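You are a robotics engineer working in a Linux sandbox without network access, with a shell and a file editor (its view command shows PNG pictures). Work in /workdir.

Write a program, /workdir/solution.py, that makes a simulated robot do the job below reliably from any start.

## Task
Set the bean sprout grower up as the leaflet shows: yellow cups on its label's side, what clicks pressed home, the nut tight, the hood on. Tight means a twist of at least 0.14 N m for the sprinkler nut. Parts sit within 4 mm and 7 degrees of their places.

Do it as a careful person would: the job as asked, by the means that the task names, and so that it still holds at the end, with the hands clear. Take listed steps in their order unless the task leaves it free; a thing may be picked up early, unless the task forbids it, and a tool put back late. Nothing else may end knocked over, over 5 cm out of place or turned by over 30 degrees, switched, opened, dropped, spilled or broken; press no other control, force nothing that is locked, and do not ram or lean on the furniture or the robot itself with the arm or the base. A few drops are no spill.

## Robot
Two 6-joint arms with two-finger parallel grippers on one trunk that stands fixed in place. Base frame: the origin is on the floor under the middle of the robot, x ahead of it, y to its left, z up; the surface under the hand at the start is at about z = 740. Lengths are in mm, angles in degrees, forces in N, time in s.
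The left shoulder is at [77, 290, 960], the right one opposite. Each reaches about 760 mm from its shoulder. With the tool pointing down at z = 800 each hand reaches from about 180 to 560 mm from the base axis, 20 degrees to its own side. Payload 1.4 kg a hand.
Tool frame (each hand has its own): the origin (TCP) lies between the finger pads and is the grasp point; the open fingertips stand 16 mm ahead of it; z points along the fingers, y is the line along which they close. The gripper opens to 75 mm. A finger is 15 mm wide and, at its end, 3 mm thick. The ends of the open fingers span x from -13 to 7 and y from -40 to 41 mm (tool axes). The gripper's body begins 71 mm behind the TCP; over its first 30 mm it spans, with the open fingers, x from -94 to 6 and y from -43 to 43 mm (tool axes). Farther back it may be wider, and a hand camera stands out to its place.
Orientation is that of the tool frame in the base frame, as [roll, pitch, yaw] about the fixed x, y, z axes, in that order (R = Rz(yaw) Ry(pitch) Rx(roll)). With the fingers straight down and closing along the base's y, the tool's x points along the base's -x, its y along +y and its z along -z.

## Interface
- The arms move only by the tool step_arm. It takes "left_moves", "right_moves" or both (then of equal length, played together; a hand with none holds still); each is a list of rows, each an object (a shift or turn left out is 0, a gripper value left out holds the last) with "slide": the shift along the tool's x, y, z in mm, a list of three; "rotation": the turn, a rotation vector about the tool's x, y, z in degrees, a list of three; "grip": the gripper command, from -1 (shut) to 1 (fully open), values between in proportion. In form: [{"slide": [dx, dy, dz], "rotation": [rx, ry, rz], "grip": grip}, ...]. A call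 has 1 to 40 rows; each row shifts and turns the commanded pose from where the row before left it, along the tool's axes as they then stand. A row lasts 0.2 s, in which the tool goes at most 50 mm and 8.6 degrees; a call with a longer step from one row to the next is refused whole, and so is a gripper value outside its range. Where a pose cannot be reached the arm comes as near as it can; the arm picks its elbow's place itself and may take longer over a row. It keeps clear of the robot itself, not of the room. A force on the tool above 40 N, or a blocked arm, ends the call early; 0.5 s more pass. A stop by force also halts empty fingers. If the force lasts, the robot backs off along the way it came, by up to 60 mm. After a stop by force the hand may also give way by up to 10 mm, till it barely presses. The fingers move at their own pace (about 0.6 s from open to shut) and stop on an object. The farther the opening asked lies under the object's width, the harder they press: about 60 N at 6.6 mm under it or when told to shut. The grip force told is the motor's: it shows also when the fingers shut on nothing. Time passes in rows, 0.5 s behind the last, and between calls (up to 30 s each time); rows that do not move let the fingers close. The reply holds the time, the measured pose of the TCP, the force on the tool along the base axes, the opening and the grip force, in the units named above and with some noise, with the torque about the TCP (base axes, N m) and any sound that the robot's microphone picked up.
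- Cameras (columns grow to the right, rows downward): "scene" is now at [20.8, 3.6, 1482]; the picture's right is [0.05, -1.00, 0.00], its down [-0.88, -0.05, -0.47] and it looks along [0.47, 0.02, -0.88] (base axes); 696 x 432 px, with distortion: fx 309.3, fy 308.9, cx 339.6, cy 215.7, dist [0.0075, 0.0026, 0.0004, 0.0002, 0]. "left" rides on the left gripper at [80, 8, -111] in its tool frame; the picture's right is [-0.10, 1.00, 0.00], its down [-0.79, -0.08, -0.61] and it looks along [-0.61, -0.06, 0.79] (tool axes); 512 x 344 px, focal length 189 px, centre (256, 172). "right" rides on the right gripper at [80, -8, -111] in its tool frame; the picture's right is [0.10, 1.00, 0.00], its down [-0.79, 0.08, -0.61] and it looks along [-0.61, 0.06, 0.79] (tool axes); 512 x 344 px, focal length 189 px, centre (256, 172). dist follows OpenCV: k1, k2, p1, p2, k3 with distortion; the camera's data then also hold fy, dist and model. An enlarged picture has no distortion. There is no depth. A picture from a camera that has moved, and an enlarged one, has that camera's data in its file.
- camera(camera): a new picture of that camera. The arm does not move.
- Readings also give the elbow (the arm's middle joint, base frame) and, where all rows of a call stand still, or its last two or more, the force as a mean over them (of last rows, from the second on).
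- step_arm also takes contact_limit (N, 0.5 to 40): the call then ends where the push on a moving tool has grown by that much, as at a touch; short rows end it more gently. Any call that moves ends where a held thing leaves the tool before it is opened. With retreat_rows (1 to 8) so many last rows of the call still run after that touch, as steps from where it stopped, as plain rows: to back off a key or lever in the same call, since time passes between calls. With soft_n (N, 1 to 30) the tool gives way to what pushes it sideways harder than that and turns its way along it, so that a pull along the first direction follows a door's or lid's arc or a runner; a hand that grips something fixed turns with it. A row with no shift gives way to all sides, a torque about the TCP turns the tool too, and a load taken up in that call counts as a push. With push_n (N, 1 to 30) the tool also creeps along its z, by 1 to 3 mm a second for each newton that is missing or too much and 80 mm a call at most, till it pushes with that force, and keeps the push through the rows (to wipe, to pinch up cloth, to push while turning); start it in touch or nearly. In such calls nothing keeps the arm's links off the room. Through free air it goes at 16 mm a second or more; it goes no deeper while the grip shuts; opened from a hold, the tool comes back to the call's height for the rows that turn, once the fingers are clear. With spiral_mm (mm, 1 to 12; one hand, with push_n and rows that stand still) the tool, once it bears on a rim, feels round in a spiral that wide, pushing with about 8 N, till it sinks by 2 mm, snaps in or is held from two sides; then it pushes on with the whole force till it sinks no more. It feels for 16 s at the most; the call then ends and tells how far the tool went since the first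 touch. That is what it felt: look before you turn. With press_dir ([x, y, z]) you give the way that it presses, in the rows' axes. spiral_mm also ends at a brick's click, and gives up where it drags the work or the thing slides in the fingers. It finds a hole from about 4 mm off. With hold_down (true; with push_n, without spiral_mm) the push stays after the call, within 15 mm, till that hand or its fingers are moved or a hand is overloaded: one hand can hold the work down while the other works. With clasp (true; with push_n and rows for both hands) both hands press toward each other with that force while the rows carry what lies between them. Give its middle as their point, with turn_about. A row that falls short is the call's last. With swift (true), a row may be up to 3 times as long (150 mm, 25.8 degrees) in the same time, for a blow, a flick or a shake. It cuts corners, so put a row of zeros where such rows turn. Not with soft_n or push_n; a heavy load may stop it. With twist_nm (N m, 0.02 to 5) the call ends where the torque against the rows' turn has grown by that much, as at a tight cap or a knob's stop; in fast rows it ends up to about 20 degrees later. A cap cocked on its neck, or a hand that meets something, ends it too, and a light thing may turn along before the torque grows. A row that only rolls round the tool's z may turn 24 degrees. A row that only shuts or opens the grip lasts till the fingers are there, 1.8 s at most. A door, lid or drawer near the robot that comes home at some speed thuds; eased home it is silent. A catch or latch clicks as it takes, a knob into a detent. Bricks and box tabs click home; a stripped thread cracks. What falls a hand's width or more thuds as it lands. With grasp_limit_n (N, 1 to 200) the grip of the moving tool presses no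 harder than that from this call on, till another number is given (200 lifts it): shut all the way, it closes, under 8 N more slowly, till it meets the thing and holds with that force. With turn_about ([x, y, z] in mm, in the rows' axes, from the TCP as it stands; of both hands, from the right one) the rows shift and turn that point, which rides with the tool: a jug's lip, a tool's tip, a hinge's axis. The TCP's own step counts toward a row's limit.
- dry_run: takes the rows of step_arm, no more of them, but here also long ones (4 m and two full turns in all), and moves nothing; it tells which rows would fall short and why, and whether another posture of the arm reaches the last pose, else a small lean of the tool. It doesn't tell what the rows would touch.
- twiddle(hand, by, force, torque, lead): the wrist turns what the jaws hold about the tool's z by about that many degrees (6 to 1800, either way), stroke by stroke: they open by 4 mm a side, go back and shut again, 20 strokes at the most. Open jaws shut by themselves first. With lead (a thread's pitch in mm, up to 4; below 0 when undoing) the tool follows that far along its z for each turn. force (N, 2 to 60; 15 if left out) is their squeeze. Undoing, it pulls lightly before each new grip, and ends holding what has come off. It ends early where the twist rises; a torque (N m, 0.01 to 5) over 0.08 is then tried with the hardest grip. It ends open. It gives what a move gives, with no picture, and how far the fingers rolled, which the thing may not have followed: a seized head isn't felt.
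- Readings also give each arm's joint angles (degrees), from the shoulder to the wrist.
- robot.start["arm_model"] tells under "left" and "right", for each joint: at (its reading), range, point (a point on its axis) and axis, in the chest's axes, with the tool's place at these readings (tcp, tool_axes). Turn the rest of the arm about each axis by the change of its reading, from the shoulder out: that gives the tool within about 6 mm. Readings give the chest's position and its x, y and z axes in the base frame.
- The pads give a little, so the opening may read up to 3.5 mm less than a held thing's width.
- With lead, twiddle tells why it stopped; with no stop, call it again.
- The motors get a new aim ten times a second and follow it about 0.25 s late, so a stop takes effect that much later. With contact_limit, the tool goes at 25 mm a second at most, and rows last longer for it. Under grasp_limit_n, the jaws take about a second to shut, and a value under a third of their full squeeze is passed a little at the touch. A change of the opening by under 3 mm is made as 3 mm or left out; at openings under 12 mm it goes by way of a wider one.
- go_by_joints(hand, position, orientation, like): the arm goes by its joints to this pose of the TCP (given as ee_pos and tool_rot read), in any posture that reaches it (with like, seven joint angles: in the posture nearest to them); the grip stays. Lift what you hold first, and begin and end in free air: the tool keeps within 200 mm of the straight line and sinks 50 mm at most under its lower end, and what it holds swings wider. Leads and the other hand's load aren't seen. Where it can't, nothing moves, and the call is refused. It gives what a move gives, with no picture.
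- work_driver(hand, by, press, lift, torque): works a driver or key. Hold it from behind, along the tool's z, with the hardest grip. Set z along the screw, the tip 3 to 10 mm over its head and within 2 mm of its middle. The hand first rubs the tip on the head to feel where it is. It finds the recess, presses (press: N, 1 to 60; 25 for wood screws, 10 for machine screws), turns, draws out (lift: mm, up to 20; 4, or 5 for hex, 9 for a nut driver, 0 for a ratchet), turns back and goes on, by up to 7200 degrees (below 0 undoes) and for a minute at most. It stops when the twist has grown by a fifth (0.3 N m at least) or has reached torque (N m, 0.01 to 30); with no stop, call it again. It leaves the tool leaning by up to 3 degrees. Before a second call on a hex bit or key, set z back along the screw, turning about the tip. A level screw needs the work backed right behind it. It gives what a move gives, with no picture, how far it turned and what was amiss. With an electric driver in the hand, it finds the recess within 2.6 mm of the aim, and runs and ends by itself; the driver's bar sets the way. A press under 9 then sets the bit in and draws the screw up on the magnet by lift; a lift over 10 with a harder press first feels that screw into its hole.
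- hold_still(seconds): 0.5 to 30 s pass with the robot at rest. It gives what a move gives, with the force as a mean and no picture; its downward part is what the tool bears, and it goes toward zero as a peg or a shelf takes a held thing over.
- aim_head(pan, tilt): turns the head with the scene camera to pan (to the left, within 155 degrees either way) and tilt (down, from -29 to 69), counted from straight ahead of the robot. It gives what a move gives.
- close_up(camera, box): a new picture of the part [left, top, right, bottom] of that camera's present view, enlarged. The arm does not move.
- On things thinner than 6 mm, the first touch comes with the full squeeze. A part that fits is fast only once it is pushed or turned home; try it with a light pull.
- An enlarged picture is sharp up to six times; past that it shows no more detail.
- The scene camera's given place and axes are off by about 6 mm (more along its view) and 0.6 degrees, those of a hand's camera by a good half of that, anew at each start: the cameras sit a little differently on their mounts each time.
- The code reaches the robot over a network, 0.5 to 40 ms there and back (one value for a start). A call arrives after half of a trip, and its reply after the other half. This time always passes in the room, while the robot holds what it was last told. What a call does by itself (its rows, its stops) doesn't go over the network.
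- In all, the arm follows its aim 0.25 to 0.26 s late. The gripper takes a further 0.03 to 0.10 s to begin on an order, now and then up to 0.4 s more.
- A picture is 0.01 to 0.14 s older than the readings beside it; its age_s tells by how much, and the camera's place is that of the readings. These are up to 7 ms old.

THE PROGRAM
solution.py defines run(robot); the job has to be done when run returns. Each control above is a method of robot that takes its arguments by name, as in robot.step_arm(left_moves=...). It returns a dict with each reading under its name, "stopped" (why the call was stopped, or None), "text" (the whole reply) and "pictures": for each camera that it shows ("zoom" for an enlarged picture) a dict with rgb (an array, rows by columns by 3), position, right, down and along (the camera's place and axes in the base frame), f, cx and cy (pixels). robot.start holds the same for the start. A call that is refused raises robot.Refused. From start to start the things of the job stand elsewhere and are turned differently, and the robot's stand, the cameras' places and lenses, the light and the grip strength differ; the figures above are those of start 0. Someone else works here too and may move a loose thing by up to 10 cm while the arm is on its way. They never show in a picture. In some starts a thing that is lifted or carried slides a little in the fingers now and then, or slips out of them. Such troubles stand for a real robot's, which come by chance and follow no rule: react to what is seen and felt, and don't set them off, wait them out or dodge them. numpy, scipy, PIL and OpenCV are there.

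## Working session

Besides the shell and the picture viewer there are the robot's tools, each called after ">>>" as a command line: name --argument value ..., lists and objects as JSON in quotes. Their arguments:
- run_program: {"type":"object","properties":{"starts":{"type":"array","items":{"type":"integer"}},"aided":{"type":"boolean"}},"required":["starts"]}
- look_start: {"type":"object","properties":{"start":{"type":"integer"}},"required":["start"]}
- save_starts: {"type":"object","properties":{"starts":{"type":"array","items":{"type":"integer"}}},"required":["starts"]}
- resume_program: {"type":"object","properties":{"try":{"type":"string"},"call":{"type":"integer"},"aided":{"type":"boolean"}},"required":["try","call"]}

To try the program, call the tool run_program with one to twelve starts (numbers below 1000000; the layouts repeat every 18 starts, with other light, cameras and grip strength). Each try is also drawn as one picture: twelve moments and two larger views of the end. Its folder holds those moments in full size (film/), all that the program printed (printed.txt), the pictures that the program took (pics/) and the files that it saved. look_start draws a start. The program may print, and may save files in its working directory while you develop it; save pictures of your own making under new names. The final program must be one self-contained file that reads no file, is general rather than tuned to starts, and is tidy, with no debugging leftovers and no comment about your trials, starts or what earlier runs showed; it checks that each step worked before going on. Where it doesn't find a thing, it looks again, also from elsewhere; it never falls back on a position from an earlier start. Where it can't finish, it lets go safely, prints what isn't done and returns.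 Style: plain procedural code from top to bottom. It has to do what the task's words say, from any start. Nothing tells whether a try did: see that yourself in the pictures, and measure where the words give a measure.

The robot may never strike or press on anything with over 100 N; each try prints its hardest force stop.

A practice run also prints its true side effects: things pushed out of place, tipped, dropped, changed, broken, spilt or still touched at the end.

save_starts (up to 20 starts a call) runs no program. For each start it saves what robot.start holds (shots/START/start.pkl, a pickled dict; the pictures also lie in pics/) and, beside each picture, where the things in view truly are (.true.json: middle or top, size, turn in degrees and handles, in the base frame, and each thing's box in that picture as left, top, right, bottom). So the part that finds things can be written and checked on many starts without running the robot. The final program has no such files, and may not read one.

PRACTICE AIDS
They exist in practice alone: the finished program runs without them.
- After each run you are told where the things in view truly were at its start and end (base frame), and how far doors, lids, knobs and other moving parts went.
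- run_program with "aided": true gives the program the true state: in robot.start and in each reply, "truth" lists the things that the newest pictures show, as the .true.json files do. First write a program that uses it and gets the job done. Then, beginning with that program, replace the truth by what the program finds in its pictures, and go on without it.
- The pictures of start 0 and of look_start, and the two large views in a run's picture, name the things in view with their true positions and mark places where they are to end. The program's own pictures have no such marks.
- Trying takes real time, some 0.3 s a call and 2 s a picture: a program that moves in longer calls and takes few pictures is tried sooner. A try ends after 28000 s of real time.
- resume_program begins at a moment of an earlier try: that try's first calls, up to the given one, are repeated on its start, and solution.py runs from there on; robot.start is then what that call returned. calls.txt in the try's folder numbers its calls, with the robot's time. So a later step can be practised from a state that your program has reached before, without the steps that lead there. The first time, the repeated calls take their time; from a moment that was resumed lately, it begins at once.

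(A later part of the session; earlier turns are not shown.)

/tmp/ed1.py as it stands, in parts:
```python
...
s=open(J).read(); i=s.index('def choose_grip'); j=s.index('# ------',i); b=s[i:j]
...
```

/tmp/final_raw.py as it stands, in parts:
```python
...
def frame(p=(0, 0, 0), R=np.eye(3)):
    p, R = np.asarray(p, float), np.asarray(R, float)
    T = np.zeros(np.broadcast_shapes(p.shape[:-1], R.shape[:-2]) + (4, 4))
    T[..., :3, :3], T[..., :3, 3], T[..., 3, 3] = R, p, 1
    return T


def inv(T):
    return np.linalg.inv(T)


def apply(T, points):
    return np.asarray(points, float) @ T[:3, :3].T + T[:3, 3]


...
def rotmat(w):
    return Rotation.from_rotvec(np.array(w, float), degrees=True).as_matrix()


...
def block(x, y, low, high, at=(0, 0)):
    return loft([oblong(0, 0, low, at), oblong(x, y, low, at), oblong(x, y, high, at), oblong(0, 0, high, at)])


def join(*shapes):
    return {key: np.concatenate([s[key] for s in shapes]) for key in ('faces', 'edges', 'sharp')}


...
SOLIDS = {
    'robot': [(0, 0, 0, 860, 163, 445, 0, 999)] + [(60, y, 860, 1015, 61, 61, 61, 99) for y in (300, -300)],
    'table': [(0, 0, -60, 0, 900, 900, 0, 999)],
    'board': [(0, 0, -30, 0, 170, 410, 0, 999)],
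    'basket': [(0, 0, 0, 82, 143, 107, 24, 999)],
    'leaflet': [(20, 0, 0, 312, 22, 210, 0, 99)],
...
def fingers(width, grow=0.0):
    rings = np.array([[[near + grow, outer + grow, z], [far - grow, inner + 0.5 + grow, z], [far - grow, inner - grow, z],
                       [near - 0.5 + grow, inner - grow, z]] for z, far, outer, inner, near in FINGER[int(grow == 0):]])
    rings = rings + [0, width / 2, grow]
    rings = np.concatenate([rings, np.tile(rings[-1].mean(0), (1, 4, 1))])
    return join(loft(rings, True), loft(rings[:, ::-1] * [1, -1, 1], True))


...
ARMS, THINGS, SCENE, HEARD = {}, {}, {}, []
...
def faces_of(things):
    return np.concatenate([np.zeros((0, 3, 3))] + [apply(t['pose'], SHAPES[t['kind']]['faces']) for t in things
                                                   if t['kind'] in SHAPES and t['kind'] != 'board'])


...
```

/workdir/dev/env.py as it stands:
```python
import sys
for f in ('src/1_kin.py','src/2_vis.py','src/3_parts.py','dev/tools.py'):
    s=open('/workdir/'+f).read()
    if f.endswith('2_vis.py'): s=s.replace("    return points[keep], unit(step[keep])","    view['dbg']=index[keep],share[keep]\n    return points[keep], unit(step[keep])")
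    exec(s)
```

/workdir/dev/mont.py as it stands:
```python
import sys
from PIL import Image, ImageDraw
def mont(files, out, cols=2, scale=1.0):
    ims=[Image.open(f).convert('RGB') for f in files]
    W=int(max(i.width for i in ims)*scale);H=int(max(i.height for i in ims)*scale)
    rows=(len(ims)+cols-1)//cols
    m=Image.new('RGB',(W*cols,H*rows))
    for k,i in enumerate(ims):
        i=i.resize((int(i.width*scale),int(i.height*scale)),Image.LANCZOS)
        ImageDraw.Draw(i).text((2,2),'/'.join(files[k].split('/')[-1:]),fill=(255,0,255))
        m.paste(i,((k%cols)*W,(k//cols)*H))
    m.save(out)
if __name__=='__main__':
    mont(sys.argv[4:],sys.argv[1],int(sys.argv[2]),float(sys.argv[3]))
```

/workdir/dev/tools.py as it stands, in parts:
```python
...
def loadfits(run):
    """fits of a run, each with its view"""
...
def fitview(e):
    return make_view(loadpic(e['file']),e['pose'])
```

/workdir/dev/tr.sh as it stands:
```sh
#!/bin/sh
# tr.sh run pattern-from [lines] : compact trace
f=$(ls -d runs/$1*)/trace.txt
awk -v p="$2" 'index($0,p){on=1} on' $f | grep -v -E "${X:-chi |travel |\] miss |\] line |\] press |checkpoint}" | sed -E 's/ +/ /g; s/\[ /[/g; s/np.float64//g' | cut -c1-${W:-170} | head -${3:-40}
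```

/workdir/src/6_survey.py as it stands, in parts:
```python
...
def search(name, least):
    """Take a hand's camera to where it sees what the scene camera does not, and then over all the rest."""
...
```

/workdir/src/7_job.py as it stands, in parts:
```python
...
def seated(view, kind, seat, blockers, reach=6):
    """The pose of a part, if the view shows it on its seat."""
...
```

```bash
cd /workdir && cat > dev/p8.py <<'EOF'
exec(open('/workdir/dev/env.py').read())
for f in ('4_arm','5_look','6_survey','7_job'): exec(open('/workdir/src/%s.py'%f).read())
if os.environ.get('X'): exec(open(os.environ['X']).read())
import re,collections
OUT=[]
def show(tag,view,items,blockers,score,*more): OUT.append((score,*more))
KINDS=os.environ.get('K','hood').split()
runs=sorted(glob.glob('runs/05[02]_start*'))[int(sys.argv[1])::int(sys.argv[2])]
for run in runs:
    E=loadfits(run); step=None
    for l in open(run+'/trace.txt'):
        m=re.search(r'===== (.*)',l)
        if m: step=m.group(1)
        m=re.search(r' v(\d+) placed (\S+) \[([^\]]*)\] \[([^\]]*)\]',l)
        if not m or step.split()[-1] not in KINDS: continue
        kind=step.split()[-1]; e=E[int(m.group(1))]; view=fitview(e); THINGS.clear()
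        for k,(kd,pose,ft) in e['things'].items(): THINGS[k]=dict(name=k,kind=kd,pose=pose,fitted=ft,solids=SOLIDS[kd])
        seat=e['T']@inv(frame(np.array(m.group(3).split(),float),rotmat(np.array(m.group(4).split(),float))))
        bl=[faces_of([t for t in THINGS.values() if t['fitted'] and (kind!='hood' or 1)])]
        for a in e['arms'].values():
            if np.linalg.norm(a['tool'][:3,3]-seat[:3,3])<250: bl.append(apply(a['tool'], join(fingers(a['width'], 0.8), block(50, 52, -101, -58, (-42, 0)))['faces']))
        OUT.clear(); T=seated(view,kind,seat,np.concatenate(bl)); o=OUT[-1]
        print(run[5:],kind,'old %s [%s]'%(m.group(2),' '.join('%.1f'%float(x) for x in m.group(3).split())),'new %.2f'%o[0],o[1].round(1),o[2].round(1),'OK' if T is not None else 'REJECT',flush=True)
EOF
python3 dev/p8.py 0 1 | sed -E 's/ +/ /g; s/\[ /[/g'
```

```text
050_start100 hood old 0.72 [0.0 -0.3 -1.9] new 0.72 [0. -0.3 -1.9] [0.2 0. -0.5] OK
050_start102 hood old 0.80 [0.2 -0.6 0.9] new 0.80 [0.2 -0.5 0.9] [0. -0. 0.2] OK
050_start103 hood old 0.73 [0.5 -1.0 -0.9] new 0.73 [0.5 -1. -0.9] [-0. -1. -0.1] OK
050_start104 hood old 0.70 [-1.2 0.7 -0.5] new 0.70 [-1.2 0.7 -0.5] [0. 0.1 0.1] OK
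050_start106 hood old 0.78 [0.7 -0.7 -0.3] new 0.78 [0.7 -0.7 -0.3] [-0.1 -0.1 0.1] OK
050_start107 hood old 0.70 [0.7 1.7 0.8] new 0.70 [0.7 1.7 0.8] [-0.1 0.3 0.3] OK
050_start108 hood old 0.73 [-0.4 1.0 -0.2] new 0.73 [-0.4 1. -0.2] [-0.1 0.2 0.1] OK
050_start111 hood old 0.70 [0.0 0.6 0.4] new 0.70 [0. 0.6 0.4] [-0.1 -0. -0. ] OK
050_start94 hood old 0.76 [0.3 1.2 0.6] new 0.76 [0.3 1.2 0.6] [0.2 -0.1 0.1] OK
050_start96 hood old 0.68 [-0.8 -1.4 -1.0] new 0.68 [-0.8 -1.4 -1. ] [-0.4 0.2 -0.1] OK
050_start97 hood old 0.70 [-0.1 0.1 -0.5] new 0.70 [-0.1 0.1 -0.5] [-0.5 0.4 -0.1] OK
050_start98 hood old 0.65 [-0.3 0.3 1.2] new 0.65 [-0.3 0.3 1.2] [-0.4 -0.2 0.5] OK
052_start113 hood old 0.75 [-0.4 -0.4 -0.9] new 0.75 [-0.4 -0.4 -0.9] [-0.2 -0.1 0.2] OK
052_start117 hood old 0.79 [1.0 0.4 -2.4] new 0.79 [1. 0.4 -2.4] [-0.5 -0.3 0.2] OK
052_start119 hood old 0.70 [0.3 0.7 -0.7] new 0.70 [0.3 0.7 -0.7] [-0.4 0.2 0.8] OK
052_start127 hood old 0.45 [-5.4 0.6 -4.8] new 0.45 [-5.4 0.6 -4.8] [-0. -0.1 -0.8] OK
052_start128 hood old 0.70 [-0.5 -0.2 0.7] new 0.70 [-0.4 -0.2 0.7] [-0.1 -0.3 -0. ] OK
052_start131 hood old 0.73 [-0.6 -0.2 -1.1] new 0.73 [-0.6 -0.2 -1.1] [-0.2 0.1 0. ] OK
052_start135 hood old 0.71 [0.6 -0.1 -2.9] new 0.71 [0.6 -0.1 -2.9] [-0.3 -0.4 -0.2] OK
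052_start137 hood old 0.79 [0.9 -0.5 1.1] new 0.79 [1. -0.5 1.1] [-0.1 0.1 -0.5] OK
052_start141 hood old 0.74 [0.0 -0.7 0.7] new 0.74 [-0. -0.7 0.7] [-0.1 0.1 0.2] OK
052_start145 hood old 0.73 [-0.2 1.7 0.8] new 0.73 [-0.2 1.7 0.8] [0.2 0.1 0.2] OK
```

```bash
cd /workdir && cat > dev/pl.py <<'EOF'
import re,glob,sys,collections,numpy as np
np.set_printoptions(precision=2,suppress=True,linewidth=200)
D=collections.defaultdict(list)
for f in sorted(sum([glob.glob('runs/%s_start*/trace.txt'%r) for r in sys.argv[1:]],[])):
    for l in open(f):
        m=re.search(r'===== (.*)',l)
        if m: step=m.group(1).split()[-1]
        m=re.search(r' v(\d+) (placed|base) (\S+) \[([^\]]*)\] \[([^\]]*)\]',l)
        if m:
            p=np.array(m.group(4).split(),float); w=np.array(m.group(5).split(),float)
            if m.group(2)=='base' and '123' in f: continue
            D[m.group(2),step].append((float(m.group(3)),np.hypot(*p[:2]),p[2],np.hypot(*w[:2])))
for k,v in sorted(D.items()):
    v=np.array(v); print(k,len(v),'score',np.sort(v[:,0])[:4],'%.2f'%np.median(v[:,0]),'lat',np.sort(v[:,1])[-3:],'z %.1f %.1f'%(v[:,2].min(),v[:,2].max()),'tilt',np.sort(v[:,3])[-2:])
EOF
python3 dev/pl.py 050 052; X='chi |travel |\] miss |\] press |checkpoint|grip |line' W=150 sh dev/tr.sh 052_start135 '===== deck' 40 | tail -24
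```

```text
('base', 'cap') 37 score [0.57 0.59 0.6  0.62] 0.68 lat [0.29 0.49 0.69] z -0.2 0.2 tilt [0.2  0.25]
('base', 'cross') 60 score [0.5  0.57 0.6  0.61] 0.77 lat [1.71 1.94 2.35] z -1.2 2.5 tilt [0.94 1.08]
('base', 'cup') 206 score [0.36 0.42 0.47 0.48] 0.65 lat [1.76 2.09 2.58] z -0.8 1.9 tilt [0.93 0.93]
('base', 'deck') 63 score [0.49 0.55 0.57 0.6 ] 0.71 lat [0.29 0.32 0.91] z -0.3 0.2 tilt [0.25 0.34]
('base', 'nut') 56 score [0.18 0.2  0.21 0.23] 0.71 lat [0.82 0.83 1.52] z -1.3 1.9 tilt [0.5  0.61]
('base', 'pump') 38 score [0.53 0.59 0.61 0.61] 0.67 lat [0.44 0.45 0.53] z -0.4 0.2 tilt [0.27 0.27]
('base', 'riser') 35 score [0.69 0.7  0.71 0.71] 0.76 lat [0.76 0.82 1.62] z -0.4 1.2 tilt [0.33 0.54]
('base', 'weight') 217 score [0.24 0.25 0.34 0.37] 0.78 lat [4.02 4.03 4.04] z -3.1 2.0 tilt [1.67 1.68]
('placed', 'cap') 24 score [0.77 0.8  0.8  0.81] 0.91 lat [1.02 1.07 1.11] z 0.0 1.6 tilt [0.49 0.49]
('placed', 'cross') 23 score [0.63 0.71 0.73 0.74] 0.77 lat [2.63 2.64 3.03] z -1.6 1.4 tilt [1.06 1.13]
('placed', 'cup') 97 score [0.23 0.7  0.71 0.71] 0.82 lat [3.47 3.48 4.  ] z -2.0 1.3 tilt [1.03 1.24]
('placed', 'deck') 27 score [0.33 0.65 0.69 0.7 ] 0.75 lat [3.15 4.97 5.58] z 1.1 3.0 tilt [3.01 3.4 ]
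('placed', 'hood') 22 score [0.45 0.65 0.68 0.7 ] 0.72 lat [1.71 1.86 5.44] z -4.8 1.2 tilt [0.64 0.95]
('placed', 'nut') 24 score [0.78 0.79 0.79 0.81] 0.83 lat [2.28 2.44 3.66] z -1.8 2.0 tilt [0.99 1.  ]
('placed', 'pump') 24 score [0.66 0.67 0.71 0.71] 0.77 lat [0.84 1.05 1.12] z -0.6 0.9 tilt [0.97 1.  ]
('placed', 'riser') 24 score [0.69 0.71 0.73 0.73] 0.77 lat [1.08 1.16 1.52] z -0.0 1.6 tilt [0.58 0.7 ]
('placed', 'weight') 93 score [0.41 0.57 0.6  0.61] 0.74 lat [3.64 3.89 3.9 ] z -1.4 3.3 tilt [1.95 1.95]
[160 283s] v069 sight 0.68 [1.52 -0.02 0.36] [-0.49 -0.43 0.12] [2.5 2.48 2.6 0.49 0.49 0.7 ]
[161 283s] v070 load 0.69 [-0.34 -0.09 -0.29] [-0.36 -2.92 -2.55] 28.9 44.5
[161 283s] v071 base 0.68 [-0.07 0.04 -0.01] [0.06 0.08 -0.01]
[161 283s] centre [-0.45 -20.22 2.08] -0.0 -0.0
[169 294s] v072 sight 0.73 [-0.59 0.42 -0.42] [0.17 -0.08 -0.07] [2.49 2.53 2.57 0.49 0.48 0.7 ]
[170 294s] v073 load 0.72 [0.08 0.02 -0.02] [-0.1 0.03 -0.17] 28.9 44.0
[170 294s] v074 base 0.73 [0.02 0.01 -0.05] [0.01 -0.02 0.02]
[170 294s] centre [0.41 -7.96 9.05] 0.0 -0.0
[180 307s] v075 sight 0.62 [-0.62 -0.61 6.37] [-0.45 -0.27 -0.07] [2.66 2.69 2.6 0.49 0.48 0.7 ]
[180 307s] v076 placed 0.69 [1.49 -4.74 1.22] [-2.98 0.39 0.7 ]
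[180 307s] TROUBLE the deck does not sit right 
[180 307s] ===== deck
[186 318s] v077 retank 0.44 [-0.14 -0.12 -0.09] 0.07869837004616695
[187 318s] v078 scenetank 0.46 [-0.02 -0.15 -0.23] [-0.01 0. -0.11]
[187 318s] v079 placed 0.77 [3.18 -4.58 2.98] [-3.38 -0.39 0.62]
[188 318s] v080 deck 0.56 [429.89 -107.02 800.02] tilt 0 depth -7.8 raw 0.56 sup 0.49 col 0.70
[190 318s] stock missing ['weight'] tank [431, -104, 775] 0; hood [431, -325, 813] 0; green cup [257, 135, 776] 0; green cup' [257, -352, 776] 0; yell
[190 318s] plan right deck cost 103 lean 25 [429.89 -107.02 800.02]
[192 327s] v081 sight 0.74 [2.8 -0.92 -5. ] [-3.04 0.03 0.1 ] [3.91 3.62 2.55 1.09 1.12 2.06]
[194 330s] v082 near 0.74 [-0.66 -0.06 -0.29] [2.61 -1.5 -3.65]
[199 335s] width 29.3
[201 337s] v083 load 0.75 [-0.14 -0.02 -1.34] [0.06 -0.17 0.1 ] 29.3 46.0
[203 339s] v084 load 0.74 [-0. -0.01 -0. ] [0.02 -0.01 0. ] 29.3 46.0
[204 339s] v085 sight 0.60 [2.14 1.38 3.93] [0.67 -0.18 -0.31] [3.19 2.82 2.34 0.53 0.57 0.77]
```

```bash
cd /workdir && grep -E ' (placed 0\.[0-4]|base 0\.[0-3])' runs/05[02]_start*/trace.txt | grep -v start123 | sed -E 's/ +/ /g; s/runs.//; s/.trace.txt//' | cut -c1-120; X='chi |travel |\] miss |\] press |checkpoint|grip ' W=150 sh dev/tr.sh 052_start146 '===== far left weight' 52
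```

```text
050_start111:[322 513s] v156 base 0.25 [-2.02 -1.76 -0.22] [-0.05 -0.15 -0. ] [0.24 0.26 0.32 0.19 0.2 1.72]
050_start94:[286 413s] v135 base 0.36 [-0.61 0.5 1.86] [-0.19 -0.1 0.59] [0.36 0.68 0.4 0.18 0.24 0.22]
050_start96:[559 916s] v234 base 0.18 [ 1.2 -0.93 1.95] [-0.17 -0.21 0.69] [0.58 0.37 0.24 0.2 0.24 0.38]
050_start96:[571 934s] v237 base 0.20 [ 0.02 0.26 -1.32] [ 0.1 0.25 -0.49] [0.39 0.22 0.19 0.21 0.25 0.35]
050_start96:[579 943s] v240 base 0.21 [-0.51 0.65 0.02] [0.23 0.02 0.23] [0.46 0.25 0.18 0.25 0.19 0.36]
050_start96:[590 958s] v243 base 0.23 [-0.07 0.02 0.07] [-0.47 -0.04 0.52] [0.33 0.24 0.13 0.19 0.21 0.44]
050_start97:[366 583s] v156 base 0.37 [ 2.66 -0.4 2.02] [-0.35 0.12 0.01] [0.28 0.13 0.32 0.16 0.2 1.54]
050_start98:[196 279s] v092 placed 0.23 [0.54 1.27 0.99] [-0.75 0.14 0.1 ]
050_start98:[407 664s] v180 base 0.24 [-0.18 2.92 0.72] [ 0.12 0.08 -0.03] [0.23 0.17 0.3 0.19 0.23 1.73]
052_start113:[339 550s] v146 base 0.39 [-0.29 -0.21 0. ] [-0.22 0.32 -0.06]
052_start119:[408 640s] v169 base 0.34 [-0.17 -2.04 1.64] [ 0.11 0.05 -0.03]
052_start127:[970 1662s] v409 placed 0.45 [-5.41 0.59 -4.75] [ 0. -0.07 -0.83]
052_start131:[134 236s] v061 placed 0.33 [ 1.58 -2.73 1.39] [-0.24 -1.21 -0.08]
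[316 500s] ===== far left weight
[316 500s] plan left weight cost 155 lean 0 [208.19 29.83 750.31]
[318 522s] v141 sight 0.65 [-9.96 6.9 -0.83] [1.39 0.52 2.84] [3.65 4.17 2.16 1.1 1.08 2.06]
[320 524s] v142 near 0.75 [-0.98 0.13 0.64] [-3.12 1.59 -5.74]
[322 527s] width 16.6
[324 529s] v143 load 0.69 [0.55 0.03 0.22] [-0.07 0.18 -0.12] 16.6 28.5
[326 535s] v144 load 0.72 [-0.06 -0.02 0.06] [-0.1 -0. 0.83] 16.6 28.5
[327 535s] v145 sight 0.60 [-0.34 -2.74 -1.26] [0.55 0.58 0.19] [3.67 3.14 2.55 0.52 0.57 0.77]
[329 538s] v146 sight 0.55 [2.07 2.24 -1.21] [0.61 0.25 0.22] [2.88 2.48 2.26 0.46 0.51 0.71]
[330 538s] v147 load 0.75 [0.02 -0.01 -0.02] [-0.06 0.02 0.97] 16.6 27.8
[330 538s] v148 base 0.76 [-0.03 0.01 0.45] [0.16 -0.05 0.06]
[330 538s] line [2.29 3.57] gap 8.9
[331 541s] line [0.23 -1.34] gap 8.6
[332 542s] line [-2.86 -0.65] gap 8.7
[333 544s] line [1.34 -0.81] gap 9.0
[334 545s] line [-1.16 0.05] gap 9.0
[335 547s] line [5.19 -2.14] gap 9.0
[336 548s] line [-1.37 0.41] gap 8.9
[337 549s] line [2.57 -1.18] gap 8.9
[338 551s] line [6.53 -2.86] gap 9.0
[339 552s] line [-0.93 0.17] gap 8.9
[340 553s] line [5.18 -2.81] gap 9.0
[341 555s] line [-0.91 -0.14] gap 8.8
[343 558s] lowered [3.57 6.03 15.81] [2.06 -2.14 6.92] F [-2.0, 1.5, 4.4] w 16.6
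[345 560s] pushed [3.38 5.95 16.91] [2.05 -2. 6.91] F [-0.2, 0.1, 2.0] w 16.6
[346 578s] REPLY step_arm None ['the left tool went since the first touch=[0.3, -0.4, -0.3]']
[347 578s] felt [0.29 5.23 16.43] [0.89 1.52 7.05] F [2.1, -1.5, 3.9] w 16.6
[349 580s] v149 sight 0.57 [-0.83 -0.9 2.04] [0.71 0.25 -0.36] [2.86 2.44 2.26 0.44 0.5 0.71]
[350 580s] v150 load 0.74 [0.06 0.14 -0.14] [-0.58 -0.08 0.04] 16.6 27.3
[350 580s] v151 base 0.75 [0.29 0.16 -1.36] [-0.1 -0.02 -0.06]
[350 580s] line [1.19 0.18] gap 5.0
[351 582s] line [-2.85 0.48] gap 5.4
[352 584s] line [3.47 -1.95] gap 5.7
[353 586s] line [1.87 -1.23] gap 5.9
[354 587s] line [1.57 -1.44] gap 5.9
[355 588s] line [11.3 -4.89] gap 5.9
[356 590s] line [18.67 -8.12] gap 6.3
[357 591s] line [9.15 -4.21] gap 5.9
[358 592s] line [17.8 -7.9] gap 6.4
[359 594s] line [10.62 -4.66] gap 5.8
[360 595s] line [19.4 -8.25] gap 6.4
[361 596s] line [10.57 -4.98] gap 6.0
[363 599s] lowered [10.28 14.23 15.29] [4.55 -2.88 8.57] F [-3.9, 2.3, 5.0] w 16.6
[365 602s] pushed [10.29 14.16 16.47] [4.46 -2.68 8.66] F [-0.4, 0.3, 2.0] w 16.6
[366 620s] REPLY step_arm None ['the left tool went since the first touch=[0.6, -0.2, -0.5]']
[367 620s] felt [7.76 11.29 15.68] [2.62 1.68 8.37] F [-2.5, 0.4, 1.1] w 16.6
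[369 622s] v152 sight 0.58 [0.03 -0.67 1.16] [0.51 0.27 -0.24] [2.86 2.45 2.27 0.45 0.5 0.71]
[370 622s] v153 load 0.75 [-0.11 -0.08 -0.06] [-0.17 -1.45 1.03] 16.6 28.1
[370 622s] v154 base 0.71 [0.44 0.25 -1.37] [-0.01 -0.13 -0.07]
[370 622s] line [0.12 0.74] gap 6.8
[371 625s] lowered [0.01 1.55 5.23] [0.03 -1.66 -1.29] F [-0.5, 0.9, 1.2] w 16.6
[372 626s] down [0.75 -0.48 1.61] [0.15 0.25 -0.11] F [5.4, -1.7, 2.0] w 16.6
```

```bash
cd /workdir && python3 dev/mont.py /tmp/m.png 3 1 runs/050_start111/v156_* runs/050_start98/v180_* runs/050_start97/v156_* runs/052_start113/v146_* runs/052_start119/v169_* runs/050_start96/v234_*; for a in 050_start111:156 050_start98:180 050_start97:156 052_start113:146 052_start119:169; do grep -B3 -A12 " v${a#*:} base" runs/${a%:*}/trace.txt | grep -E 'sight|load|base|lowered|placed' | sed -E 's/ +/ /g' | cut -c1-80; echo; done
```

```text
[321 513s] v154 sight 0.42 [ 0.74 0.74 -0.57] [-0.29 -0.21 0.19] [2.84 2.58 2.41
[322 513s] v155 load 0.70 [ 0. -0.01 -0.02] [0.03 0.01 0.12] [0.13 0.09 0.27 0.7
[322 513s] v156 base 0.25 [-2.02 -1.76 -0.22] [-0.05 -0.15 -0. ] [0.24 0.26 0.32
[326 522s] lowered [-1.59 2.1 4.92] [ 1.26 1.12 -0.01] F [-2.9, 0.7, -0.1] w 16.
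[330 526s] v157 sight 0.43 [-2.41 -0.3 1.12] [-0.11 0.07 -0.51] [2.76 2.49 2.39 
[331 526s] v158 load 0.67 [-0.03 0.1 0.05] [0.12 0.08 0.16] [0.32 0.12 0.44 1.25
[331 526s] v159 base 0.79 [ 1.01 -1.76 -1.54] [ 0.16 -0.01 0.02] [0.11 0.09 0.1 

[406 664s] v178 load 0.50 [ 0.02 -0.07 -0.1 ] [0.16 0.28 0.93] [0.33 0.15 0.46 1
[407 664s] v179 load 0.50 [ 0.16 -0.13 -0.16] [ 0.4 -0.2 2.34] [0.5 0.24 0.71 1.
[407 664s] v180 base 0.24 [-0.18 2.92 0.72] [ 0.12 0.08 -0.03] [0.23 0.17 0.3 0.
[418 680s] v181 sight 0.52 [-0.72 1.12 -0.19] [0.13 0.01 0.01] [2.95 2.66 2.43 0
[418 680s] v182 placed 0.64 [-0.46 2.62 2.75] [-0.49 0.67 0.09]

[365 583s] v154 load 0.50 [-0.05 0.01 0.07] [ 0.13 0.2 -0.18] [0.42 0.14 0.56 1.
[366 583s] v155 load 0.56 [-0.24 0.05 0.26] [2.99 0.71 6.3 ] [0.61 0.23 0.77 2.1
[366 583s] v156 base 0.37 [ 2.66 -0.4 2.02] [-0.35 0.12 0.01] [0.28 0.13 0.32 0.
[377 598s] v157 sight 0.59 [-2.1 -0.56 0.23] [ 0.28 -0.17 -0.12] [2.91 2.68 2.59
[377 598s] v158 placed 0.65 [ 2.09 -0.24 1.43] [0.99 0.58 0.05]

[338 550s] v144 load 0.36 [ 0.73 0.12 -0.66] [-0.15 1.65 0.53] 16.7 25.9
[339 550s] v145 load 0.69 [-0.56 0.25 2.3 ] [-4.55 15.69 -4.56] 16.7 25.9
[339 550s] v146 base 0.39 [-0.29 -0.21 0. ] [-0.22 0.32 -0.06]
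[347 561s] v147 sight 0.49 [ 1.2 0.81 -1.78] [ 0.09 -0.08 0.44] [2.97 2.55 2.77 
[347 561s] v148 placed 0.65 [ 1.79 -0.68 0.57] [ 0.26 0.41 -0.28]
[351 583s] v149 sight 0.71 [-1.67 2.37 0.07] [-0.35 0.98 -4.53] [3.78 3.98 2.37 

[407 640s] v167 sight 0.41 [-0.32 2.1 3.25] [-0.07 0.56 0.33] [2.81 2.67 2.76 0.
[408 640s] v168 load 0.61 [-0.09 -0.01 0.1 ] [0.35 0.34 0.76] 16.7 26.1
[408 640s] v169 base 0.34 [-0.17 -2.04 1.64] [ 0.11 0.05 -0.03]
[411 647s] lowered [-1.13 0.29 9.77] [ 0.54 -0.19 -1.49] F [-4.4, 2.0, 1.7] w 16
[419 658s] v170 sight 0.42 [-0.08 -1.57 -0.94] [-0.26 0.1 -0.45] [2.75 2.59 2.74
```

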